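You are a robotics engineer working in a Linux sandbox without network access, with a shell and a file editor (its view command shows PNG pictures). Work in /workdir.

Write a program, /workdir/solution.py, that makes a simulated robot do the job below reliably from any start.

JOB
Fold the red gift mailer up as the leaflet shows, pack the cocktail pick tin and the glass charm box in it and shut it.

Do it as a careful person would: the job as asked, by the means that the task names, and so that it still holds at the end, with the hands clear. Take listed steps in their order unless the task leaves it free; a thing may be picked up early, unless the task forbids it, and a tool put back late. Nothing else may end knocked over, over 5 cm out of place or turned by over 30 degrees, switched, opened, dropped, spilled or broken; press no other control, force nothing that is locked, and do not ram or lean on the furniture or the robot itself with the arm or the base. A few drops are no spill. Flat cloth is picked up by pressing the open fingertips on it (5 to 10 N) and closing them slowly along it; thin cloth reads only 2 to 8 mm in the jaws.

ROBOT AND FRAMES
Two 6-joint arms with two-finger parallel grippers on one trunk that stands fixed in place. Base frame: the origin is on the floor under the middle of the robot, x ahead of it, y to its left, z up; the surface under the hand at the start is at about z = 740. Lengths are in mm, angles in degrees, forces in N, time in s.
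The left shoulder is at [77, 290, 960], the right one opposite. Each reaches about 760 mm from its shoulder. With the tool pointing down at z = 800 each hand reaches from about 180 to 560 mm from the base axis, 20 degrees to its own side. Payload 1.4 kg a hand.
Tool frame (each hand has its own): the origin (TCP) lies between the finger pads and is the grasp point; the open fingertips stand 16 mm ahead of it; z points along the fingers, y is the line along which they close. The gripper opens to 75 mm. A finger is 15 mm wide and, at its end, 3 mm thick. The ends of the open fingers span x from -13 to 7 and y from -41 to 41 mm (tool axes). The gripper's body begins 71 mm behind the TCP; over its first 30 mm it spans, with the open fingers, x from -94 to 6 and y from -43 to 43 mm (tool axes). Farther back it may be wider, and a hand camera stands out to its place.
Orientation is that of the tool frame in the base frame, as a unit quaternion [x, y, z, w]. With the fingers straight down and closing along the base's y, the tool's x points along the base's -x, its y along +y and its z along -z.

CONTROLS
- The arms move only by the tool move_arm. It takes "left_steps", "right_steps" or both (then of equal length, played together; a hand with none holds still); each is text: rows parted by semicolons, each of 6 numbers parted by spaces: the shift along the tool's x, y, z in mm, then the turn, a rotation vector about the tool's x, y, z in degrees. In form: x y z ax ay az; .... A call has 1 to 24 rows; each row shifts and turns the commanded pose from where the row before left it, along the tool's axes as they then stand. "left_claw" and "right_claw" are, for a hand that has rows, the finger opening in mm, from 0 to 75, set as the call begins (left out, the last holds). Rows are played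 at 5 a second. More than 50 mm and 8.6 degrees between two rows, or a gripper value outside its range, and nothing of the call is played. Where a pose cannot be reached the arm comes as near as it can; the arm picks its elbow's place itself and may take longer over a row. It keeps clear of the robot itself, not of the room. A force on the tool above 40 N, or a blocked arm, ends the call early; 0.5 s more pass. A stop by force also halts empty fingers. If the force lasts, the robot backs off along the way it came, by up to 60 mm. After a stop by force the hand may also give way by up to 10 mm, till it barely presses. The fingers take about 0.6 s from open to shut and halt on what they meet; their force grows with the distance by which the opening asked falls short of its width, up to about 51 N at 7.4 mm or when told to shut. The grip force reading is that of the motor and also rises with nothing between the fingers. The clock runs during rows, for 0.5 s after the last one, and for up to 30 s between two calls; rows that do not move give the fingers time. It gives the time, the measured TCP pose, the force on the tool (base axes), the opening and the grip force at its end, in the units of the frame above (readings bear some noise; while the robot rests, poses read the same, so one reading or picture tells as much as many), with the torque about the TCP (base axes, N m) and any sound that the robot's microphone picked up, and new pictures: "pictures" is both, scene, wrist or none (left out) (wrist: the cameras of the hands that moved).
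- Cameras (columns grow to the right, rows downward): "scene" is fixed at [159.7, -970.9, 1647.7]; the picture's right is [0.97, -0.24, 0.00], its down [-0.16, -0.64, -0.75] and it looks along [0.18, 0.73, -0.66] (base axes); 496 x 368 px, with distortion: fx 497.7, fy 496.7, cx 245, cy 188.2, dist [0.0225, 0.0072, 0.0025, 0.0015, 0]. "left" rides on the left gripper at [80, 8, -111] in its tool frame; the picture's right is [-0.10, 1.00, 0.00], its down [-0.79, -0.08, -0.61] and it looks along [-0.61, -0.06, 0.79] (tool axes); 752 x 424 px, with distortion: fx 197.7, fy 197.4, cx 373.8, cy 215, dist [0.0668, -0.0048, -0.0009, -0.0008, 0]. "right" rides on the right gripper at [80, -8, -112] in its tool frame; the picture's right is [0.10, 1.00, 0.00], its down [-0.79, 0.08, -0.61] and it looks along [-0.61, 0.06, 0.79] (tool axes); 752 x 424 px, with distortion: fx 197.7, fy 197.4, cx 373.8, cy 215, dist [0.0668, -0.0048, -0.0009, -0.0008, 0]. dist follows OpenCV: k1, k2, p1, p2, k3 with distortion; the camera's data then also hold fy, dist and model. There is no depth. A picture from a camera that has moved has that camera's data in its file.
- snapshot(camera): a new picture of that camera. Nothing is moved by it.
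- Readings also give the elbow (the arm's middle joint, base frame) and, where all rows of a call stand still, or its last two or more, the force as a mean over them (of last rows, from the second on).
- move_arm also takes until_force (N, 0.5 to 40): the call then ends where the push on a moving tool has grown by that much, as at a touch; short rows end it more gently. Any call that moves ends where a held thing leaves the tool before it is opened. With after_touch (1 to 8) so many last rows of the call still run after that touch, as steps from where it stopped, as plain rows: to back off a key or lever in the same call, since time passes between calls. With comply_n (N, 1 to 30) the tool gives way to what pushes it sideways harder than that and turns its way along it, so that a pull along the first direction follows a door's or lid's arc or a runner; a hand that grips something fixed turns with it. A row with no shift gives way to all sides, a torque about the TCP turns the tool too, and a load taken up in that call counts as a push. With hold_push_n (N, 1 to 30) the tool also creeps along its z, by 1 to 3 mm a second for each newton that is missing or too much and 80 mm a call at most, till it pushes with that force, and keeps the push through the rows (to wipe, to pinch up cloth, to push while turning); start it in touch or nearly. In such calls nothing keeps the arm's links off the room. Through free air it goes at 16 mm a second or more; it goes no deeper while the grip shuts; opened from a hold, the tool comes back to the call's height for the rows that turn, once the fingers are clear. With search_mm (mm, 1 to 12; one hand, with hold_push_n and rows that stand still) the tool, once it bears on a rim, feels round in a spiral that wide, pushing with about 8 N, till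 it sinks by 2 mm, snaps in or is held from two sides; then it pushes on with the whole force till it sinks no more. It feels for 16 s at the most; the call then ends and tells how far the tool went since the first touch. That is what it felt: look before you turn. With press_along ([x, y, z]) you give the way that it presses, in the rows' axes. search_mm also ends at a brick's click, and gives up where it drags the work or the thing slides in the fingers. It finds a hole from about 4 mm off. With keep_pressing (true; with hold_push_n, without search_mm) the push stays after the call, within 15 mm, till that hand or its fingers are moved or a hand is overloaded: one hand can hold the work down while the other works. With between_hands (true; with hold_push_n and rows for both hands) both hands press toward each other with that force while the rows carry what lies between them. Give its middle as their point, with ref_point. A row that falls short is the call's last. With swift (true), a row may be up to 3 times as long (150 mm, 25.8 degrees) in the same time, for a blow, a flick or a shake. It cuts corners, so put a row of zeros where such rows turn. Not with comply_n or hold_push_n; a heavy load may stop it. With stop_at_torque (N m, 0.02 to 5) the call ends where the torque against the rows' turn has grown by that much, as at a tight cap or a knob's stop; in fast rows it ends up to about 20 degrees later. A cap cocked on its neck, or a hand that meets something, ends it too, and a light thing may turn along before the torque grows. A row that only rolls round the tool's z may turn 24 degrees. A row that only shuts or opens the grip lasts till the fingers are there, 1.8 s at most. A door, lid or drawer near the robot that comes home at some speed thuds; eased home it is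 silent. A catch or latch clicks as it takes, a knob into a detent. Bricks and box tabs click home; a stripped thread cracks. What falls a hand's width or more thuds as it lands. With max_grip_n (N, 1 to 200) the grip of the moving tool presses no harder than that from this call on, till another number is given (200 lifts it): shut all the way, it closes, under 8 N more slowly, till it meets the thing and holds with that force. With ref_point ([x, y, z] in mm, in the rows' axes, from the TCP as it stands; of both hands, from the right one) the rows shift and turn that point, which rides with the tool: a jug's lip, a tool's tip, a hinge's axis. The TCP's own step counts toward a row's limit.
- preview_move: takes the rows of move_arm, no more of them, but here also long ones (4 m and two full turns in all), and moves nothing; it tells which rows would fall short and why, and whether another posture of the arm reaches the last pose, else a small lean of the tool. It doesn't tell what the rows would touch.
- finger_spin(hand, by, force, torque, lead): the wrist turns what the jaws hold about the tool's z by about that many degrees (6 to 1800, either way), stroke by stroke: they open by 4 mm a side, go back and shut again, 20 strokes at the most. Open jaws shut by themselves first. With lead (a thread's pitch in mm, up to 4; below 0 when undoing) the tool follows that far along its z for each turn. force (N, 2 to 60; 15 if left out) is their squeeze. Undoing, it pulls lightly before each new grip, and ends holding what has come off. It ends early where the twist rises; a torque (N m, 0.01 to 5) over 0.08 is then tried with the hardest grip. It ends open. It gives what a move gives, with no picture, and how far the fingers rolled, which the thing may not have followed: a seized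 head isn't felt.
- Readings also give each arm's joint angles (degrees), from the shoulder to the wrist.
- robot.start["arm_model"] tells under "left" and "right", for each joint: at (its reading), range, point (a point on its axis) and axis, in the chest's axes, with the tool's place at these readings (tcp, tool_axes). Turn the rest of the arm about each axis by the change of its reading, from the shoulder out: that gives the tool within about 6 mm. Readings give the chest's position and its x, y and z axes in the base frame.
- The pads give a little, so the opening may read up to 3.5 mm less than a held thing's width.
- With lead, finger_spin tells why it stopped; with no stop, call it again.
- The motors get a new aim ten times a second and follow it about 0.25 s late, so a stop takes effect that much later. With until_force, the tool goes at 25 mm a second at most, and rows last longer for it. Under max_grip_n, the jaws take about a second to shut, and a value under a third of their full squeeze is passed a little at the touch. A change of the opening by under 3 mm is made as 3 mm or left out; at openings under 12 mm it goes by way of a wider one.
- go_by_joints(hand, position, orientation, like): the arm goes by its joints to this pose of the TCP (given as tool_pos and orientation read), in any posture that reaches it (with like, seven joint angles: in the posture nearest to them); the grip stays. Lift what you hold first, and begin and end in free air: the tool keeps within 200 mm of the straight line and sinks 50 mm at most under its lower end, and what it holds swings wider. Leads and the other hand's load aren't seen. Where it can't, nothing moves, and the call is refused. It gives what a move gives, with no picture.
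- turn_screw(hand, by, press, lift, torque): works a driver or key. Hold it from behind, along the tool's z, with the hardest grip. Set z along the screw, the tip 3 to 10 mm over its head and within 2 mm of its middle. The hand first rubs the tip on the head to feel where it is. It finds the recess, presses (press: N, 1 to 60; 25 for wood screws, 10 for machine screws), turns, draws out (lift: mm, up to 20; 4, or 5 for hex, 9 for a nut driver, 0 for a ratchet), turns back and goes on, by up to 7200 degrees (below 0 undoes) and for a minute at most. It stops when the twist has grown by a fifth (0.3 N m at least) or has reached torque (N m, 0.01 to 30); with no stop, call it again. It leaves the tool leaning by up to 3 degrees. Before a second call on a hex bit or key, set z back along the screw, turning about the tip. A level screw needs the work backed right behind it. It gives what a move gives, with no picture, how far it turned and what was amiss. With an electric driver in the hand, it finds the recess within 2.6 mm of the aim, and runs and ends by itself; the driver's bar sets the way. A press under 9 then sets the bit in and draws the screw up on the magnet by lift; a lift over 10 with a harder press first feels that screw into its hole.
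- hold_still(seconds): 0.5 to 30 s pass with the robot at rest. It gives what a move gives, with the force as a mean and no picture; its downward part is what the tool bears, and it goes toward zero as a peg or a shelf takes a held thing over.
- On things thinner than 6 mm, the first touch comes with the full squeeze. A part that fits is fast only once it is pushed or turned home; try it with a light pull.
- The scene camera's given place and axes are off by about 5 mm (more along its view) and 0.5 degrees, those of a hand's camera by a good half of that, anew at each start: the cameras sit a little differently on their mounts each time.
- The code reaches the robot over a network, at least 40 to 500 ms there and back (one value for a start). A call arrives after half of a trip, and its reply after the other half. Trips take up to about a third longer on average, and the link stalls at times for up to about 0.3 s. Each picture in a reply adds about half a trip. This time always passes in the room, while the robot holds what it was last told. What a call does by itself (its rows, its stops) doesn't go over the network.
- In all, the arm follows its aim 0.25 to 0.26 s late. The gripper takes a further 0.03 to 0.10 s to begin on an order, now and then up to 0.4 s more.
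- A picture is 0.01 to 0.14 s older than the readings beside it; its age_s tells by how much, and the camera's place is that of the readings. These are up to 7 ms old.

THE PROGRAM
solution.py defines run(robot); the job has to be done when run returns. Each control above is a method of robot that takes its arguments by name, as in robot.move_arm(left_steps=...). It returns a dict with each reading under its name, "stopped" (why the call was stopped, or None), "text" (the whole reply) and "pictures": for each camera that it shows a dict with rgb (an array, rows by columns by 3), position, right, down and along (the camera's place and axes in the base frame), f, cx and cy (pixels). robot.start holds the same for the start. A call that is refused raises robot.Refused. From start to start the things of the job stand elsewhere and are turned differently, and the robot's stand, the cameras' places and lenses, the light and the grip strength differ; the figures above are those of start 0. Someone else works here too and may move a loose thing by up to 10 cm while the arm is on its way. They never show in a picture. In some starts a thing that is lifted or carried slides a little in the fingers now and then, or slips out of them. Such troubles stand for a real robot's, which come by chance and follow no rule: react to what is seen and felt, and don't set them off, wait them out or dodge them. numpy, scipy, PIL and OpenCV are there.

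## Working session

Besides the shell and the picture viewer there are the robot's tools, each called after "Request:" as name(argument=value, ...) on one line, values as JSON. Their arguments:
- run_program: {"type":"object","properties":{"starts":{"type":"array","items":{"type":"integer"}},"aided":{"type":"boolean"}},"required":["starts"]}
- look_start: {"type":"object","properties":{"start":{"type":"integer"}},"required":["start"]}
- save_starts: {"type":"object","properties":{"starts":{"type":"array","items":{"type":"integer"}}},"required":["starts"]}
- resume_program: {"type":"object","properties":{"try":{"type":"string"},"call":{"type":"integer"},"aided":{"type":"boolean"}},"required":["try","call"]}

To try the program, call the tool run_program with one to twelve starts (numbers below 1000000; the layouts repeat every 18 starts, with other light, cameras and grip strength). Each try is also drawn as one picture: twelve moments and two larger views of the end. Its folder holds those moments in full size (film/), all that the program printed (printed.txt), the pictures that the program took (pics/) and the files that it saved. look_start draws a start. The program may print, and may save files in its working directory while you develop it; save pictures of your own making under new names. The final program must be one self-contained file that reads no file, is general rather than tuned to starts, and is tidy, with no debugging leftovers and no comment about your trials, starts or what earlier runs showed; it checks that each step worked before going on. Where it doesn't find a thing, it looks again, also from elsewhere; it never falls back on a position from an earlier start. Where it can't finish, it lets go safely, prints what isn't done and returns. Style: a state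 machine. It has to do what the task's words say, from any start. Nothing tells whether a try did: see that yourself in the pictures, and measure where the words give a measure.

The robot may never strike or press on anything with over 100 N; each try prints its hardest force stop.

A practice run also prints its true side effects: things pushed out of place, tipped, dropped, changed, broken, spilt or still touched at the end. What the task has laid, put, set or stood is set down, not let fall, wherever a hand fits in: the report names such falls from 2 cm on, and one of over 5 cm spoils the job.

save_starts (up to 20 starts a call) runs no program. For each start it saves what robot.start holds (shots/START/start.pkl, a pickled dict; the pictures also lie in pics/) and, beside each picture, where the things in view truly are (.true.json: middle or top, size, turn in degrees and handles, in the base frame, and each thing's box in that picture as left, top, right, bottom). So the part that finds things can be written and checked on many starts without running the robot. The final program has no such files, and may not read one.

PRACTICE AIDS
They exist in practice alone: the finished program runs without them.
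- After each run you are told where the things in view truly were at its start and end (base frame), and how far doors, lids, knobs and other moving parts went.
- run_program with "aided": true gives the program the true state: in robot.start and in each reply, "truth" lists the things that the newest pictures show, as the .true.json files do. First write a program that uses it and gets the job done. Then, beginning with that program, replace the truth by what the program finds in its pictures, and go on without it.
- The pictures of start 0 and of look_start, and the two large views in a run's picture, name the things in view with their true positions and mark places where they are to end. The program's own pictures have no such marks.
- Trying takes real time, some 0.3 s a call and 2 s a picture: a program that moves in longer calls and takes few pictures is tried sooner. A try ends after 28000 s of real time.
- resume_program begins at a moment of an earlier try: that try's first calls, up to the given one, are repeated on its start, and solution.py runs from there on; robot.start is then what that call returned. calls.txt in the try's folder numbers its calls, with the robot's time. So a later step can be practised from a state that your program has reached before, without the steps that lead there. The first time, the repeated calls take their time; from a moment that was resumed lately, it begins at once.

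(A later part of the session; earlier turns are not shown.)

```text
truly, at the start (base frame, mm): red gift mailer middle [293.0, 103.0, 741.0], turned -89.0 degrees; cocktail pick tin middle [357.0, 416.0, 749.0], turned -106.0 degrees; red gift mailer inside top [297.0, 103.0, 743.0], turned -89.0 degrees; glass charm box middle [399.0, -287.0, 750.0], turned 176.0 degrees; red gift mailer right wall top middle [297.0, -57.0, 741.0], turned to 0.0 degrees (shut 90.0, open 0.0); red gift mailer right inner wall middle [297.0, -91.0, 741.0], turned to 0.0 degrees (shut 90.0, open 0.0); red gift mailer right outer wall middle [296.0, -22.0, 741.0], turned to -0.0 degrees (shut 90.0, open 0.0); red gift mailer right back ear middle [382.0, -10.0, 741.0], turned to 0.0 degrees (shut 90.0, open 0.0); red gift mailer right front ear middle [209.0, -14.0, 741.0], turned to -0.0 degrees (shut 90.0, open 0.0); red gift mailer right lid wing middle [470.0, 1.0, 741.0], turned to 0.0 degrees (shut 90.0, open 0.0); red gift mailer back wall middle [381.0, 105.0, 741.0], turned to -0.0 degrees (shut 90.0, open 0.0); door lever middle [-11.0, 672.0, 1021.0], turned to -0.0 degrees (shut 0.0, open 40.0); red gift mailer front wall middle [205.0, 101.0, 741.0], turned to 0.0 degrees (shut 90.0, open 0.0); red gift mailer left inner wall middle [289.0, 297.0, 741.0], turned to 0.0 degrees (shut 90.0, open 0.0); red gift mailer lid middle [467.0, 107.0, 741.0], turned to -0.0 degrees (shut 90.0, open 0.0); red gift mailer left wall top middle [289.0, 263.0, 741.0], turned to 0.0 degrees (shut 90.0, open 0.0)
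truly, at the end (base frame, mm): red gift mailer left wall top middle [390.0, 84.0, 805.0], turned to 80.6 degrees (shut 90.0, open 0.0); red gift mailer right wall top middle [395.0, -96.0, 805.0], turned to 80.9 degrees (shut 90.0, open 0.0); red gift mailer left outer wall middle [390.0, 87.0, 773.0], turned to 89.6 degrees (shut 90.0, open 0.0); red gift mailer right outer wall middle [395.0, -100.0, 773.0], turned to 89.6 degrees (shut 90.0, open 0.0); red gift mailer left inner wall middle [390.0, 80.0, 775.0], turned to 98.7 degrees (shut 90.0, open 0.0); red gift mailer right inner wall middle [395.0, -92.0, 775.0], turned to 98.3 degrees (shut 90.0, open 0.0); red gift mailer right lid wing middle [396.0, -88.0, 779.0], turned to 89.0 degrees (shut 90.0, open 0.0); red gift mailer lid middle [393.0, -6.0, 802.0], turned to 91.5 degrees (shut 90.0, open 0.0); red gift mailer front wall middle [336.0, -8.0, 773.0], turned to 89.3 degrees (shut 90.0, open 0.0); red gift mailer back wall middle [448.0, -5.0, 773.0], turned to 90.9 degrees (shut 90.0, open 0.0); mailer leaflet middle [690.0, 54.0, 873.0], turned -86.0 degrees
truly, parts that move: red gift mailer right wall top turns from 90 (shut) to 0 (open) degrees: 0 at the start, -0.5 to 99.1 on the way, 80.9 at the end; red gift mailer right inner wall turns from 90 (shut) to 0 (open) degrees: 0 at the start, -0.1 to 104.2 on the way, 98.3 at the end; red gift mailer right outer wall turns from 90 (shut) to 0 (open) degrees: -0 at the start, -1 to 90.4 on the way, 89.6 at the end; red gift mailer right back ear turns from 90 (shut) to 0 (open) degrees: 0 at the start, -21.1 to 153.3 on the way, 89.5 at the end; red gift mailer right front ear turns from 90 (shut) to 0 (open) degrees: -0 at the start, -12.2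 to 148.4 on the way, 89.5 at the end; red gift mailer right lid wing turns from 90 (shut) to 0 (open) degrees: 0 at the start, 0 to 90.8 on the way, 89 at the end; red gift mailer back wall turns from 90 (shut) to 0 (open) degrees: -0 at the start, -0 to 145.3 on the way, 90.9 at the end; door lever turns from 0 (shut) to 40 (open) degrees: -0 at the start, -0 to -0 on the way, -0 at the end
The mailer is folded, packed and shut.

start 52: the program ran to its end; ended at 1091 s after 440 calls; force stops 0; side effects: none; picture: runs/097_start52/film.png
truly, at the start (base frame, mm): red gift mailer middle [373.0, -68.0, 741.0], turned -86.0 degrees; cocktail pick tin middle [479.0, 395.0, 749.0], turned -172.0 degrees; red gift mailer inside top [377.0, -67.0, 743.0], turned -86.0 degrees; glass charm box middle [507.0, -287.0, 750.0], turned -13.0 degrees; red gift mailer right inner wall middle [386.0, -261.0, 741.0], turned to 0.0 degrees (shut 90.0, open 0.0); red gift mailer right wall top middle [384.0, -227.0, 741.0], turned to 0.0 degrees (shut 90.0, open 0.0); red gift mailer right front ear middle [294.0, -188.0, 741.0], turned to -0.0 degrees (shut 90.0, open 0.0); red gift mailer right outer wall middle [381.0, -192.0, 741.0], turned to -0.0 degrees (shut 90.0, open 0.0); red gift mailer left inner wall middle [359.0, 126.0, 741.0], turned to 0.0 degrees (shut 90.0, open 0.0); red gift mailer left wall top middle [362.0, 92.0, 741.0], turned to 0.0 degrees (shut 90.0, open 0.0)
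truly, at the end (base frame, mm): red gift mailer right wall top middle [398.0, -96.0, 805.0], turned to 81.0 degrees (shut 90.0, open 0.0); red gift mailer left wall top middle [412.0, 84.0, 805.0], turned to 82.2 degrees (shut 90.0, open 0.0); red gift mailer right outer wall middle [398.0, -100.0, 773.0], turned to 89.6 degrees (shut 90.0, open 0.0); red gift mailer left outer wall middle [412.0, 87.0, 773.0], turned to 89.6 degrees (shut 90.0, open 0.0); red gift mailer right inner wall middle [398.0, -93.0, 775.0], turned to 98.3 degrees (shut 90.0, open 0.0); red gift mailer left inner wall middle [411.0, 80.0, 774.0], turned to 97.1 degrees (shut 90.0, open 0.0); red gift mailer lid middle [405.0, -6.0, 802.0], turned to 91.5 degrees (shut 90.0, open 0.0); red gift mailer front wall middle [348.0, -2.0, 773.0], turned to 89.3 degrees (shut 90.0, open 0.0); red gift mailer back wall middle [461.0, -11.0, 773.0], turned to 90.9 degrees (shut 90.0, open 0.0)
truly, parts that move: red gift mailer right inner wall turns from 90 (shut) to 0 (open) degrees: 0 at the start, 0 to 110.4 on the way, 98.3 at the end; red gift mailer right wall top turns from 90 (shut) to 0 (open) degrees: 0 at the start, -0.4 to 99 on the way, 81 at the end; red gift mailer right front ear turns from 90 (shut) to 0 (open) degrees: -0 at the start, -8.3 to 149.1 on the way, 89.5 at the end; red gift mailer right outer wall turns from 90 (shut) to 0 (open) degrees: -0 at the start, -0.5 to 90.4 on the way, 89.6 at the end; red gift mailer left inner wall turns from 90 (shut) to 0 (open) degrees: 0 at the start, 0 to 109.3 on the way, 97.1 at the end; red gift mailer left wall top turns from 90 (shut) to 0 (open) degrees: 0 at the start, -0.3 to 99.5 on the way, 82.2 at the end; red gift mailer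 left outer wall turns from 90 (shut) to 0 (open) degrees: -0 at the start, -0.1 to 90.4 on the way, 89.6 at the end; red gift mailer right back ear turns from 90 (shut) to 0 (open) degrees: 0 at the start, -23.1 to 155.5 on the way, 89.5 at the end
The mailer is folded, packed and shut.

start 53: the program ran to its end; ended at 1056 s after 424 calls; force stops 0; side effects: none; picture: runs/097_start53/film.png
truly, at the start (base frame, mm): red gift mailer middle [268.0, 10.0, 741.0], turned -76.0 degrees; cocktail pick tin middle [365.0, 291.0, 749.0], turned 25.0 degrees; red gift mailer inside top [272.0, 11.0, 743.0], turned -76.0 degrees; glass charm box middle [370.0, -314.0, 750.0], turned -113.0 degrees; red gift mailer right outer wall middle [298.0, -112.0, 741.0], turned to -0.0 degrees (shut 90.0, open 0.0); red gift mailer right wall top middle [306.0, -145.0, 741.0], turned to 0.0 degrees (shut 90.0, open 0.0); red gift mailer left back ear middle [325.0, 142.0, 741.0], turned to 0.0 degrees (shut 90.0, open 0.0); red gift mailer right inner wall middle [315.0, -179.0, 741.0], turned to 0.0 degrees (shut 90.0, open 0.0); red gift mailer left outer wall middle [239.0, 131.0, 741.0], turned to -0.0 degrees (shut 90.0, open 0.0); red gift mailer right back ear middle [380.0, -81.0, 741.0], turned to 0.0 degrees (shut 90.0, open 0.0); red gift mailer left wall top middle [231.0, 165.0, 741.0], turned to 0.0 degrees (shut 90.0, open 0.0); red gift mailer right front ear middle [212.0, -122.0, 741.0], turned to -0.0 degrees (shut 90.0, open 0.0); red gift mailer left lid wing middle [413.0, 154.0, 741.0], turned to 0.0 degrees (shut 90.0, open 0.0); red gift mailer back wall middle [354.0, 31.0, 741.0], turned to -0.0 degrees (shut 90.0, open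 0.0); red gift mailer left inner wall middle [222.0, 198.0, 741.0], turned to 0.0 degrees (shut 90.0, open 0.0); red gift mailer lid middle [438.0, 51.0, 741.0], turned to -0.0 degrees (shut 90.0, open 0.0)
truly, at the end (base frame, mm): red gift mailer right wall top middle [412.0, -91.0, 805.0], turned to 79.0 degrees (shut 90.0, open 0.0); red gift mailer left wall top middle [409.0, 90.0, 805.0], turned to 78.8 degrees (shut 90.0, open 0.0); red gift mailer right outer wall middle [412.0, -94.0, 773.0], turned to 89.7 degrees (shut 90.0, open 0.0); red gift mailer right inner wall middle [412.0, -87.0, 775.0], turned to 100.2 degrees (shut 90.0, open 0.0); red gift mailer right lid wing middle [413.0, -83.0, 779.0], turned to 89.0 degrees (shut 90.0, open 0.0); red gift mailer left outer wall middle [409.0, 93.0, 773.0], turned to 89.7 degrees (shut 90.0, open 0.0); red gift mailer left inner wall middle [409.0, 86.0, 775.0], turned to 100.4 degrees (shut 90.0, open 0.0); red gift mailer lid middle [411.0, 0.0, 802.0], turned to 91.5 degrees (shut 90.0, open 0.0); red gift mailer front wall middle [353.0, -1.0, 773.0], turned to 89.3 degrees (shut 90.0, open 0.0); mailer leaflet middle [687.0, 42.0, 873.0], turned -77.0 degrees
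truly, parts that move: red gift mailer right outer wall turns from 90 (shut) to 0 (open) degrees: -0 at the start, -2.4 to 90.4 on the way, 89.7 at the end; red gift mailer right wall top turns from 90 (shut) to 0 (open) degrees: 0 at the start, -0.4 to 99.3 on the way, 79 at the end; red gift mailer left back ear turns from 90 (shut) to 0 (open) degrees: 0 at the start, -20.4 to 153.6 on the way, 89.5 at the end; red gift mailer right inner wall turns from 90 (shut) to 0 (open) degrees: 0 at the start, 0 to 109.1 on the way, 100.2 at the end; red gift mailer left outer wall turns from 90 (shut) to 0 (open) degrees: -0 at the start, -0.9 to 90.4 on the way, 89.7 at the end; red gift mailer right back ear turns from 90 (shut) to 0 (open) degrees: 0 at the start, -20.4 to 153.9 on the way, 89.5 at the end; red gift mailer left wall top turns from 90 (shut) to 0 (open) degrees: 0 at the start, -0.4 to 99.4 on the way, 78.8 at the end; red gift mailer right front ear turns from 90 (shut) to 0 (open) degrees: -0 at the start, -11.9 to 149.1 on the way, 89.5 at the end
The mailer is folded, packed and shut.

start 55: the program ran to its end; ended at 955 s after 415 calls; force stops 0; side effects: none; picture: runs/097_start55/film.png
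truly, at the start (base frame, mm): red gift mailer middle [310.0, 40.0, 741.0], turned -70.0 degrees; cocktail pick tin middle [410.0, 389.0, 749.0], turned 1.0 degrees; red gift mailer inside top [314.0, 41.0, 743.0], turned -70.0 degrees; glass charm box middle [392.0, -275.0, 750.0], turned -96.0 degrees; red gift mailer right front ear middle [268.0, -98.0, 741.0], turned to -0.0 degrees (shut 90.0, open 0.0); red gift mailer right outer wall middle [353.0, -77.0, 741.0], turned to -0.0 degrees (shut 90.0, open 0.0); red gift mailer front wall middle [228.0, 10.0, 741.0], turned to 0.0 degrees (shut 90.0, open 0.0); red gift mailer right wall top middle [365.0, -110.0, 741.0], turned to 0.0 degrees (shut 90.0, open 0.0); red gift mailer right inner wall middle [377.0, -142.0, 741.0], turned to 0.0 degrees (shut 90.0, open 0.0); red gift mailer left outer wall middle [267.0, 157.0, 741.0], turned to -0.0 degrees (shut 90.0, open 0.0); red gift mailer left wall top middle [255.0, 190.0, 741.0], turned to 0.0 degrees (shut 90.0, open 0.0); red gift mailer left inner wall middle [244.0, 222.0, 741.0], turned to 0.0 degrees (shut 90.0, open 0.0); red gift mailer left back ear middle [352.0, 178.0, 741.0], turned to 0.0 degrees (shut 90.0, open 0.0); red gift mailer right back ear middle [431.0, -38.0, 741.0], turned to 0.0 degrees (shut 90.0, open 0.0); red gift mailer back wall middle [393.0, 70.0, 741.0], turned to -0.0 degrees (shut 90.0, open 0.0); red gift mailer left front ear middle [189.0, 118.0, 741.0], turned to -0.0 degrees (shut 90.0, open 0.0)
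truly, at the end (base frame, mm): red gift mailer middle [401.0, 2.0, 741.0], turned -92.0 degrees; red gift mailer right wall top middle [398.0, -89.0, 805.0], turned to 78.4 degrees (shut 90.0, open 0.0); red gift mailer left wall top middle [404.0, 92.0, 805.0], turned to 81.2 degrees (shut 90.0, open 0.0); red gift mailer right outer wall middle [398.0, -92.0, 773.0], turned to 89.7 degrees (shut 90.0, open 0.0); red gift mailer left outer wall middle [404.0, 95.0, 773.0], turned to 89.6 degrees (shut 90.0, open 0.0); red gift mailer right inner wall middle [398.0, -85.0, 775.0], turned to 100.8 degrees (shut 90.0, open 0.0); red gift mailer left inner wall middle [404.0, 88.0, 775.0], turned to 98.1 degrees (shut 90.0, open 0.0); red gift mailer lid middle [402.0, 1.0, 802.0], turned to 91.5 degrees (shut 90.0, open 0.0); red gift mailer front wall middle [344.0, 3.0, 773.0], turned to 89.3 degrees (shut 90.0, open 0.0); red gift mailer tuck flap middle [347.0, 3.0, 772.0], turned to 88.1 degrees (shut 90.0, open 0.0); red gift mailer back wall middle [457.0, 0.0, 773.0], turned to 90.9 degrees (shut 90.0, open 0.0); mailer leaflet middle [733.0, 78.0, 873.0], turned -111.0 degrees
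truly, parts that move: red gift mailer right front ear turns from 90 (shut) to 0 (open) degrees: -0 at the start, -5.1 to 149.3 on the way, 89.5 at the end; red gift mailer right outer wall turns from 90 (shut) to 0 (open) degrees: -0 at the start, -0 to 90.4 on the way, 89.7 at the end; red gift mailer front wall turns from 90 (shut) to 0 (open) degrees: 0 at the start, 0 to 137.4 on the way, 89.3 at the end; red gift mailer right wall top turns from 90 (shut) to 0 (open) degrees: 0 at the start, -0.3 to 99.2 on the way, 78.4 at the end; red gift mailer right inner wall turns from 90 (shut) to 0 (open) degrees: 0 at the start, 0 to 108.2 on the way, 100.8 at the end; red gift mailer left outer wall turns from 90 (shut) to 0 (open) degrees: -0 at the start, -1.9 to 90.4 on the way, 89.6 at the end; red gift mailer left wall top turns from 90 (shut) to 0 (open) degrees: 0 at the start, -0.2 to 99.2 on the way, 81.2 at the end; red gift mailer left inner wall turns from 90 (shut) to 0 (open) degrees: 0 at the start, 0 to 102 on the way, 98.1 at the end
The mailer is folded, packed and shut.

start 58: the program ran to its end; ended at 998 s after 458 calls; force stops 0; side effects: none; picture: runs/097_start58/film.png
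truly, at the start (base frame, mm): red gift mailer middle [353.0, -81.0, 741.0], turned -123.0 degrees; cocktail pick tin middle [463.0, 204.0, 749.0], turned -164.0 degrees; red gift mailer inside top [356.0, -83.0, 743.0], turned -123.0 degrees; glass charm box middle [432.0, -363.0, 750.0], turned 69.0 degrees; red gift mailer front wall middle [279.0, -34.0, 741.0], turned to 0.0 degrees (shut 90.0, open 0.0); red gift mailer left front ear middle [342.0, 62.0, 741.0], turned to -0.0 degrees (shut 90.0, open 0.0); red gift mailer left outer wall middle [420.0, 24.0, 741.0], turned to -0.0 degrees (shut 90.0, open 0.0); red gift mailer left wall top middle [439.0, 53.0, 741.0], turned to 0.0 degrees (shut 90.0, open 0.0); red gift mailer right front ear middle [218.0, -131.0, 741.0], turned to -0.0 degrees (shut 90.0, open 0.0); red gift mailer left inner wall middle [458.0, 82.0, 741.0], turned to 0.0 degrees (shut 90.0, open 0.0); red gift mailer right outer wall middle [286.0, -187.0, 741.0], turned to -0.0 degrees (shut 90.0, open 0.0); red gift mailer back wall middle [427.0, -129.0, 741.0], turned to -0.0 degrees (shut 90.0, open 0.0); red gift mailer left back ear middle [488.0, -31.0, 741.0], turned to 0.0 degrees (shut 90.0, open 0.0); red gift mailer right wall top middle [267.0, -216.0, 741.0], turned to 0.0 degrees (shut 90.0, open 0.0); red gift mailer right inner wall middle [248.0, -245.0, 741.0], turned to 0.0 degrees (shut 90.0, open 0.0); red gift mailer right back ear middle [364.0, -225.0, 741.0], turned to 0.0 degrees (shut 90.0, open 0.0)
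truly, at the end (base frame, mm): red gift mailer right wall top middle [395.0, -94.0, 805.0], turned to 81.8 degrees (shut 90.0, open 0.0); red gift mailer left wall top middle [403.0, 86.0, 805.0], turned to 80.6 degrees (shut 90.0, open 0.0); red gift mailer right outer wall middle [395.0, -98.0, 773.0], turned to 89.6 degrees (shut 90.0, open 0.0); red gift mailer left outer wall middle [403.0, 89.0, 773.0], turned to 89.6 degrees (shut 90.0, open 0.0); red gift mailer right inner wall middle [396.0, -91.0, 774.0], turned to 97.5 degrees (shut 90.0, open 0.0); red gift mailer right lid wing middle [397.0, -87.0, 779.0], turned to 89.0 degrees (shut 90.0, open 0.0); red gift mailer left inner wall middle [403.0, 82.0, 775.0], turned to 98.7 degrees (shut 90.0, open 0.0); red gift mailer lid middle [400.0, -4.0, 802.0], turned to 91.5 degrees (shut 90.0, open 0.0); red gift mailer front wall middle [342.0, -2.0, 773.0], turned to 89.3 degrees (shut 90.0, open 0.0); red gift mailer tuck flap middle [345.0, -2.0, 772.0], turned to 88.1 degrees (shut 90.0, open 0.0); red gift mailer back wall middle [455.0, -7.0, 773.0], turned to 90.9 degrees (shut 90.0, open 0.0); mailer leaflet middle [730.0, 40.0, 873.0], turned -74.0 degrees
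truly, parts that move: red gift mailer front wall turns from 90 (shut) to 0 (open) degrees: 0 at the start, 0 to 139.5 on the way, 89.3 at the end; red gift mailer left front ear turns from 90 (shut) to 0 (open) degrees: -0 at the start, -9.4 to 149.3 on the way, 89.5 at the end; red gift mailer left outer wall turns from 90 (shut) to 0 (open) degrees: -0 at the start, -0.4 to 90.4 on the way, 89.6 at the end; red gift mailer left wall top turns from 90 (shut) to 0 (open) degrees: 0 at the start, -0.4 to 98.4 on the way, 80.6 at the end; red gift mailer right front ear turns from 90 (shut) to 0 (open) degrees: -0 at the start, -9.4 to 149.3 on the way, 89.5 at the end; red gift mailer left inner wall turns from 90 (shut) to 0 (open) degrees: 0 at the start, 0 to 104.4 on the way, 98.7 at the end; red gift mailer right outer wall turns from 90 (shut) to 0 (open) degrees: -0 at the start, -0 to 90.4 on the way, 89.6 at the end; red gift mailer back wall turns from 90 (shut) to 0 (open) degrees: -0 at the start, -0 to 145.5 on the way, 90.9 at the end
The mailer is folded, packed and shut.

start 59: the program ran to its end; ended at 980 s after 456 calls; force stops 0; side effects: none; picture: runs/097_start59/film.png
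truly, at the start (base frame, mm): red gift mailer middle [307.0, 21.0, 741.0], turned -86.0 degrees; cocktail pick tin middle [403.0, 249.0, 749.0], turned 23.0 degrees; red gift mailer inside top [311.0, 21.0, 743.0], turned -86.0 degrees; glass charm box middle [314.0, -351.0, 750.0], turned -1.0 degrees; red gift mailer right inner wall middle [321.0, -173.0, 741.0], turned to 0.0 degrees (shut 90.0, open 0.0); red gift mailer left back ear middle [385.0, 142.0, 741.0], turned to 0.0 degrees (shut 90.0, open 0.0); red gift mailer right wall top middle [318.0, -138.0, 741.0], turned to 0.0 degrees (shut 90.0, open 0.0); red gift mailer left wall top middle [296.0, 180.0, 741.0], turned to 0.0 degrees (shut 90.0, open 0.0); red gift mailer left outer wall middle [298.0, 146.0, 741.0], turned to -0.0 degrees (shut 90.0, open 0.0); red gift mailer left inner wall middle [293.0, 215.0, 741.0], turned to 0.0 degrees (shut 90.0, open 0.0); red gift mailer right outer wall middle [316.0, -104.0, 741.0], turned to -0.0 degrees (shut 90.0, open 0.0); red gift mailer right back ear middle [402.0, -88.0, 741.0], turned to 0.0 degrees (shut 90.0, open 0.0); red gift mailer left lid wing middle [474.0, 138.0, 741.0], turned to 0.0 degrees (shut 90.0, open 0.0); red gift mailer right front ear middle [229.0, -100.0, 741.0], turned to -0.0 degrees (shut 90.0, open 0.0); red gift mailer left front ear middle [212.0, 130.0, 741.0], turned to -0.0 degrees (shut 90.0, open 0.0); red gift mailer back wall middle [395.0, 27.0, 741.0], turned to -0.0 degrees (shut 90.0, open 0.0)
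truly, at the end (base frame, mm): red gift mailer right wall top middle [420.0, -89.0, 805.0], turned to 79.5 degrees (shut 90.0, open 0.0); red gift mailer left wall top middle [431.0, 91.0, 805.0], turned to 82.4 degrees (shut 90.0, open 0.0); red gift mailer right outer wall middle [420.0, -92.0, 773.0], turned to 89.7 degrees (shut 90.0, open 0.0); red gift mailer right inner wall middle [421.0, -85.0, 775.0], turned to 99.8 degrees (shut 90.0, open 0.0); red gift mailer left outer wall middle [431.0, 94.0, 773.0], turned to 89.6 degrees (shut 90.0, open 0.0); red gift mailer left inner wall middle [431.0, 87.0, 774.0], turned to 96.9 degrees (shut 90.0, open 0.0); red gift mailer lid middle [426.0, 1.0, 802.0], turned to 91.5 degrees (shut 90.0, open 0.0); red gift mailer front wall middle [369.0, 4.0, 773.0], turned to 89.3 degrees (shut 90.0, open 0.0); red gift mailer back wall middle [482.0, -2.0, 773.0], turned to 90.9 degrees (shut 90.0, open 0.0); mailer leaflet middle [701.0, -190.0, 873.0], turned -93.0 degrees
truly, parts that move: red gift mailer right inner wall turns from 90 (shut) to 0 (open) degrees: 0 at the start, 0 to 106.9 on the way, 99.8 at the end; red gift mailer left back ear turns from 90 (shut) to 0 (open) degrees: 0 at the start, -10.7 to 158.4 on the way, 89.5 at the end; red gift mailer right wall top turns from 90 (shut) to 0 (open) degrees: 0 at the start, -0.4 to 94.8 on the way, 79.5 at the end; red gift mailer left wall top turns from 90 (shut) to 0 (open) degrees: 0 at the start, -0.3 to 99.3 on the way, 82.4 at the end; red gift mailer left outer wall turns from 90 (shut) to 0 (open) degrees: -0 at the start, -0.7 to 90.4 on the way, 89.6 at the end; red gift mailer left inner wall turns from 90 (shut) to 0 (open) degrees: 0 at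 the start, 0 to 109.8 on the way, 96.9 at the end; red gift mailer right outer wall turns from 90 (shut) to 0 (open) degrees: -0 at the start, -2.7 to 90.4 on the way, 89.7 at the end; red gift mailer right back ear turns from 90 (shut) to 0 (open) degrees: 0 at the start, -10.7 to 153.7 on the way, 89.5 at the end
The mailer is folded, packed and shut.
```

```bash
cd /workdir && for d in runs/097_*; do echo "## $d: $(grep '===' $d/out.txt | awk '{print $3}' | uniq -c | awk '{printf "%s:%s ", $2, $1}')"; grep '>>' $d/out.txt | grep -v "click" | sed 's/.*>>//' | cut -c1-140 | sort | uniq -c | sort -rn | head -4; done
```

```text
## runs/097_start45: find_blank:1 calibrate:3 lift_back_wall:2 crease_back_wall:3 lift_front_wall:3 crease_front_wall:2 fold_ears:5 lift_outer_walls:3 lock_side_walls:5 pack:5 tuck_wings:3 shut_lid:4 
## runs/097_start46: find_blank:1 calibrate:5 lift_back_wall:2 crease_back_wall:5 lift_front_wall:3 crease_front_wall:2 fold_ears:5 lift_outer_walls:3 lock_side_walls:5 pack:5 tuck_wings:3 shut_lid:3 
      1  ['stopped in row 4 (right hand): the held thing left the tool; the commanded pose is now the measured one']
      1  ['stopped in row 3 (left hand): the held thing left the tool; the commanded pose is now the measured one']
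## runs/097_start47: find_blank:1 calibrate:4 lift_back_wall:3 crease_back_wall:4 lift_front_wall:3 crease_front_wall:2 fold_ears:5 lift_outer_walls:3 lock_side_walls:5 pack:5 tuck_wings:3 shut_lid:3 
## runs/097_start48: find_blank:1 calibrate:4 lift_back_wall:3 crease_back_wall:5 lift_front_wall:3 crease_front_wall:2 fold_ears:5 lift_outer_walls:3 lock_side_walls:6 pack:5 tuck_wings:3 shut_lid:3 
## runs/097_start49: find_blank:1 calibrate:5 lift_back_wall:2 crease_back_wall:4 lift_front_wall:3 crease_front_wall:2 fold_ears:5 lift_outer_walls:3 lock_side_walls:5 pack:5 tuck_wings:3 shut_lid:3 
      1  ['stopped in row 5 (right hand): the held thing left the tool; the commanded pose is now the measured one']
      1  ['stopped in row 3 (right hand): the held thing left the tool; the commanded pose is now the measured one']
## runs/097_start50: find_blank:1 calibrate:3 lift_back_wall:2 crease_back_wall:4 lift_front_wall:3 crease_front_wall:2 fold_ears:5 lift_outer_walls:3 lock_side_walls:6 pack:5 tuck_wings:3 shut_lid:3 
      1  ['stopped in row 5 (left hand): the held thing left the tool; the commanded pose is now the measured one']
      1  ['stopped in row 4 (right hand): the held thing left the tool; the commanded pose is now the measured one']
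      1  ['stopped in row 3 (right hand): the held thing left the tool; the commanded pose is now the measured one']
## runs/097_start51: find_blank:1 calibrate:3 lift_back_wall:2 crease_back_wall:3 lift_front_wall:3 crease_front_wall:2 fold_ears:5 lift_outer_walls:3 lock_side_walls:5 pack:5 tuck_wings:3 shut_lid:3 
      1  ['stopped in row 4 (right hand): the held thing left the tool; the commanded pose is now the measured one']
      1  ['stopped in row 3 (right hand): the held thing left the tool; the commanded pose is now the measured one']
      1  ['stopped in row 3 (left hand): the held thing left the tool; the commanded pose is now the measured one']
## runs/097_start52: find_blank:1 calibrate:4 lift_back_wall:2 crease_back_wall:3 lift_front_wall:3 crease_front_wall:2 fold_ears:5 lift_outer_walls:3 lock_side_walls:7 pack:5 tuck_wings:3 shut_lid:3 
      1  ["right hand out of reach, approached as far as the arm can: row 1 (row 1: the arm can't take that pose from this posture; short by 0.0 mm 
## runs/097_start53: find_blank:1 calibrate:4 lift_back_wall:2 crease_back_wall:3 lift_front_wall:3 crease_front_wall:2 fold_ears:5 lift_outer_walls:3 lock_side_walls:5 pack:5 tuck_wings:3 shut_lid:3 
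## runs/097_start55: find_blank:1 calibrate:3 lift_back_wall:2 crease_back_wall:3 lift_front_wall:3 crease_front_wall:2 fold_ears:5 lift_outer_walls:3 lock_side_walls:5 pack:5 tuck_wings:3 shut_lid:3 
      1  ['stopped in row 3 (right hand): the held thing left the tool; the commanded pose is now the measured one']
## runs/097_start58: find_blank:1 calibrate:4 lift_back_wall:2 crease_back_wall:4 lift_front_wall:3 crease_front_wall:2 fold_ears:5 lift_outer_walls:3 lock_side_walls:6 pack:5 tuck_wings:3 shut_lid:3 
      1  ['stopped in row 4 (right hand): the held thing left the tool; the commanded pose is now the measured one']
## runs/097_start59: find_blank:1 calibrate:3 lift_back_wall:2 crease_back_wall:5 lift_front_wall:3 crease_front_wall:2 fold_ears:5 lift_outer_walls:3 lock_side_walls:6 pack:5 tuck_wings:3 shut_lid:3 
      1  ['stopped in row 5 (right hand): the held thing left the tool; the commanded pose is now the measured one']
```

View /workdir/runs/097_start48/film.png

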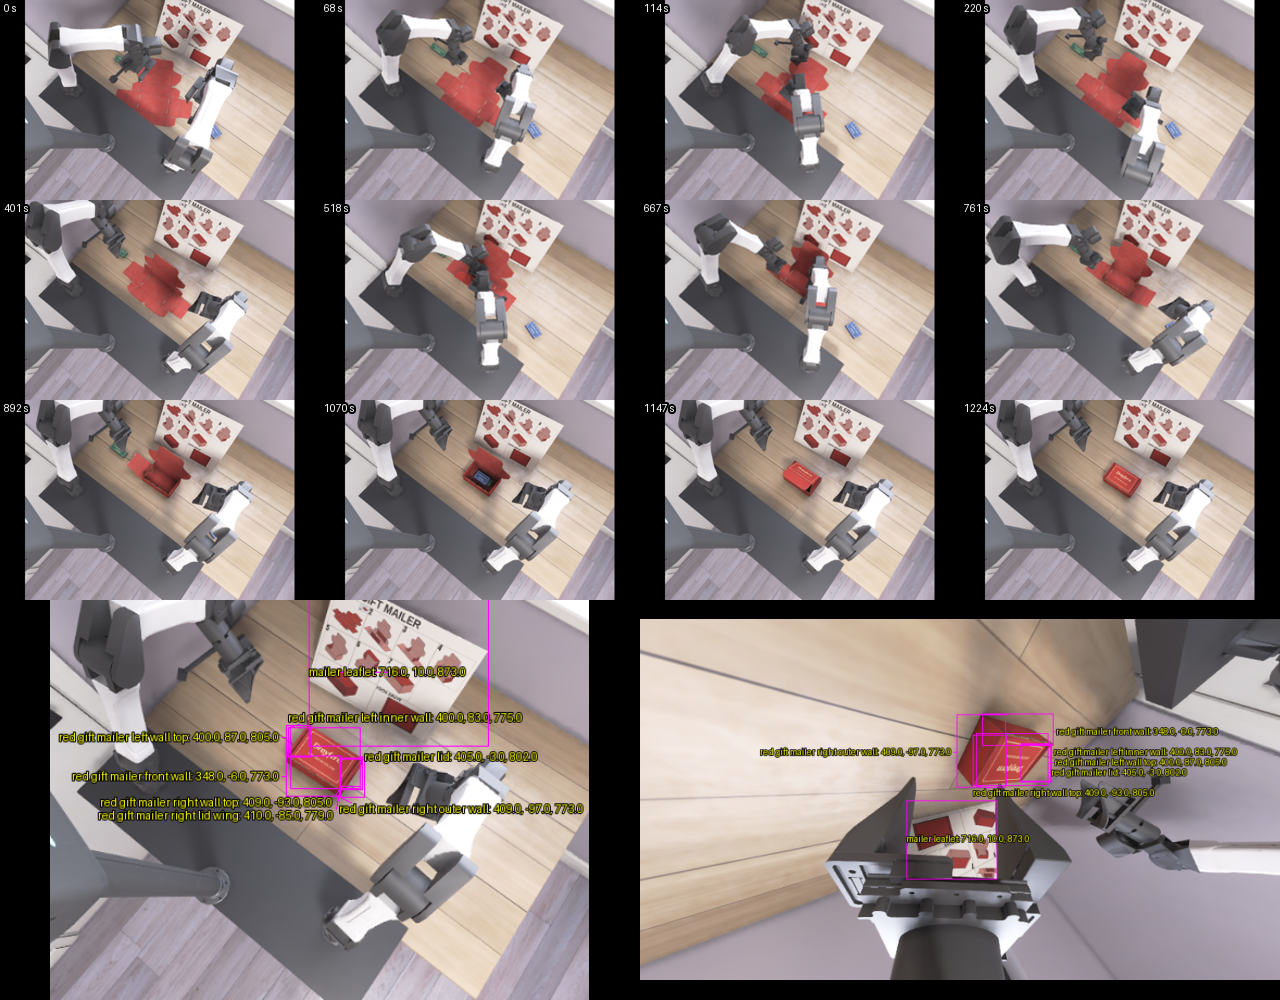

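```bash
cd /workdir && cat src/a_math.py src/b_card.py
```

```text
"""Folds the red gift mailer, packs the tin and the charm box in it and shuts it.

The job is a state machine (class Job). Each state looks at the mailer, tests
whether its step is done, and either does the step or hands over to the next.
Lengths are in mm, angles in degrees, forces in N. Moves are laid out in the
mailer's frame: u to the right, v toward the lid, z up from the table.
"""
import collections
import copy
import itertools
import re

import cv2
import numpy as np
from scipy.ndimage import map_coordinates
from scipy.spatial.transform import Rotation

TABLE = 740.0
LEFT, RIGHT = -1, 1
SIDES = (LEFT, RIGHT)
NAME = {LEFT: "left", RIGHT: "right"}


class Trouble(Exception):
    """A step went otherwise than planned; the hands withdraw and the state begins anew."""


class Failure(Exception):
    """The job cannot be finished."""


# ---------------------------------------------------------------- geometry

def vec(*values):
    return np.array(values, float)


U, V, Z = np.eye(3)
NO_FORCE = np.zeros(3)


def norm(a):
    return float(np.linalg.norm(a))


def unit(a):
    return np.asarray(a, float) / norm(a)


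def cos_sin(angle):
    return np.cos(np.radians(angle)), np.sin(np.radians(angle))


def heading(angle):
    return vec(*cos_sin(angle), 0)


def inward(side):
    return 90 + 90 * side


def outward(side):
    return 90 - 90 * side


def both(value):
    return dict.fromkeys(SIDES, value)


def rotation(vector):
    return cv2.Rodrigues(np.radians(np.asarray(vector, float)))[0]


def rotvec(matrix):
    return np.degrees(cv2.Rodrigues(matrix)[0].ravel())


def tool(aim, tilt, camera):
    """Fingers down, tilted toward the heading aim; the hand camera lies toward the heading camera."""
    x = heading(camera)
    return rotation(tilt * heading(aim - 90)) @ np.column_stack([x, np.cross(-Z, x), -Z])


def blade(aim, tilt, lean, camera):
    """As tool, with the hand also leaning toward its camera, which lifts its broad body clear."""
    return tool(aim, tilt, camera) @ rotation([0, -lean, 0])


def finger_toward(axes, direction, opening):
    """Offset along the tool's y of the open finger that lies toward direction."""
    return (opening / 2 + 1) * np.sign(axes[:, 1] @ direction)


# -------------------------------------------------------------- the mailer

THICK = 2.5


def blank_panels():
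    """Each panel of the flat blank: its parent, a point on its crease, the crease's axis, its outline."""
    def mirrored(half):
        return half + [(-u, v) for u, v in half[::-1] if u]

    panels = {
        "base": (None, (0, 56.5), (-1, 0), mirrored([(93.3, -56.5), (93.3, 56.5)])),
        "front": ("base", (0, -56.5), (-1, 0), mirrored(
            [(0, -109.5), (5, -110.8), (8.7, -114.5), (10, -119.5), (90, -119.5), (90, -56.5)])),
        "back": ("base", (0, 56.5), (1, 0), mirrored([(90, 56.5), (90, 119.5)])),
        "lid": ("back", (0, 119.5), (1, 0), mirrored([(82.3, 119.5), (82.3, 229)])),
        "flap": ("lid", (0, 229), (1, 0), mirrored([(77, 229), (77, 262), (74, 273), (66, 280), (55, 283)])),
    }
    ear = [(90, 59), (141, 59), (141, 101), (116, 115), (90, 117)]
    for side in SIDES:
        for name, parent, crease, outline in (
            ("front ear", "front", 90, [(u, -v) for u, v in ear[::-1]]),
            ("back ear", "back", 90, ear),
            ("outer", "base", 93.3, [(93.3, -56.5), (156.3, -56.5), (156.3, 56.5), (93.3, 56.5)]),
            ("rim", ("outer", side), 156.3, [(156.3, -53), (163.1, -53), (163.1, 53), (156.3, 53)]),
            ("inner", ("rim", side), 163.1, [(163.1, -52.5), (223, -50), (223, 50), (163.1, 52.5)]),
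            ("wing", "lid", 82.3,
             [(82.3, 119.5), (100, 125.5), (118, 141), (134.5, 166), (134.5, 201), (82.3, 219)]),
        ):
            panels[name, side] = (parent, (side * crease, 0), (0, -side),
                                  [(side * u, v) for u, v in outline][::side])
    return panels


def outline_samples(corners, step=5):
    """Points along an anticlockwise outline and their outward normals; zero normals mark the corners."""
    corners = np.array(corners, float)
    points, normals = [], []
    for a, b in zip(corners, np.roll(corners, -1, 0)):
        length, along = norm(b - a), unit(b - a)
        points.append(a)
        normals.append((0, 0))
        if length > 8:
            for t in np.linspace(3.5, length - 3.5, int(length / step)):
                points.append(a + t * along)
                normals.append((along[1], -along[0]))
    return np.pad(points, ((0, 0), (0, 1))), np.pad(np.array(normals, float), ((0, 0), (0, 1)))


PANELS = blank_panels()
CREASES = list(PANELS)[1:]
SAMPLES = {name: outline_samples(panel[3]) for name, panel in PANELS.items()}


def hangs_on(name, crease):
    return name is not None and (name == crease or hangs_on(PANELS[name][0], crease))


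CARRIED = {crease: np.concatenate([np.full(len(SAMPLES[name][0]), hangs_on(name, crease)) for name in PANELS])
           for crease in PANELS}


def panel_mask(corners):
    """A panel's area on a grid of whole millimetres that begins at (-250, -250) of the flat blank."""
    return cv2.fillPoly(np.zeros((560, 560), np.uint8), [np.int32(np.round(corners)) + 250], 1).T > 0


MASKS = {name: panel_mask(panel[3]) for name, panel in PANELS.items()}


class Mailer:
    """What is believed of the mailer: its place (x, y, turn) and the angle of each crease."""

    def __init__(self):
        self.place = vec(380, 0, -90)
        self.angle = dict.fromkeys(PANELS, 0.0)

    def frame(self):
        return vec(*self.place[:2], TABLE), rotation(self.place[2] * Z)

    def lid_slope(self):
        """The lid's angle from the upright."""
        return self.angle["back"] + self.angle["lid"] - 90

    def panels(self):
        """Axes and origin of each panel's middle plane in the base frame."""
        origin, axes = self.frame()
        placed = {None: (axes, origin + THICK / 2 * Z)}
        for name, (parent, point, axis, _) in PANELS.items():
            axes, origin = placed[parent]
            fold, point = rotation(vec(*axis, 0) * self.angle[name]), vec(*point, 0)
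            placed[name] = axes @ fold, origin + axes @ (point - fold @ point)
        del placed[None]
        return placed

    def outlines(self, eye):
        """The outline of the face that each panel turns to the eye."""
        return [(SAMPLES[name][0] + THICK / 2 * np.sign((eye - origin) @ axes[:, 2]) * Z) @ axes.T + origin
                for name, (axes, origin) in self.panels().items()]

    def cast(self, eye, points):
        """Sends rays through points and tells how far behind each of them the first card lies."""
        rays = points - eye
        nearest = np.full(len(rays), np.inf)
        for name, (axes, origin) in self.panels().items():
            start, along = (eye - origin) @ axes, rays @ axes
            share = -start[2] / (along[:, 2] + 1e-9)
            u, v = np.clip(start[:2] + share[:, None] * along[:, :2] + 250.5, 0, 559).astype(int).T
            nearest = np.where(MASKS[name][u, v] & (share > 0) & (share < nearest), share, nearest)
        return (nearest - 1) * np.linalg.norm(rays, axis=1)

    def point(self, name, u, v):
        """Where a point of the flat blank now lies, in the mailer's frame."""
        (origin, frame), (axes, offset) = self.frame(), self.panels()[name]
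        return frame.T @ (axes @ vec(u, v, 0) + offset - origin)


class Item:
    """A small box of one colour that is to be packed."""

    def __init__(self, name, colour, size):
        self.name, self.colour, self.size = name, colour, vec(*size)
        self.place = vec(400, 0, 0)
        self.seen = False

    def top(self):
        corners = np.array([(-1, -1, 2), (1, -1, 2), (1, 1, 2), (-1, 1, 2)]) * self.size / 2
        return corners @ rotation(self.place[2] * Z).T + vec(*self.place[:2], TABLE)

    def outlines(self, eye):
        top = self.top()
        foot = top - self.size[2] * Z
        return [top] + [np.array([top[i - 1], top[i], foot[i], foot[i - 1]]) for i in range(4)]
```

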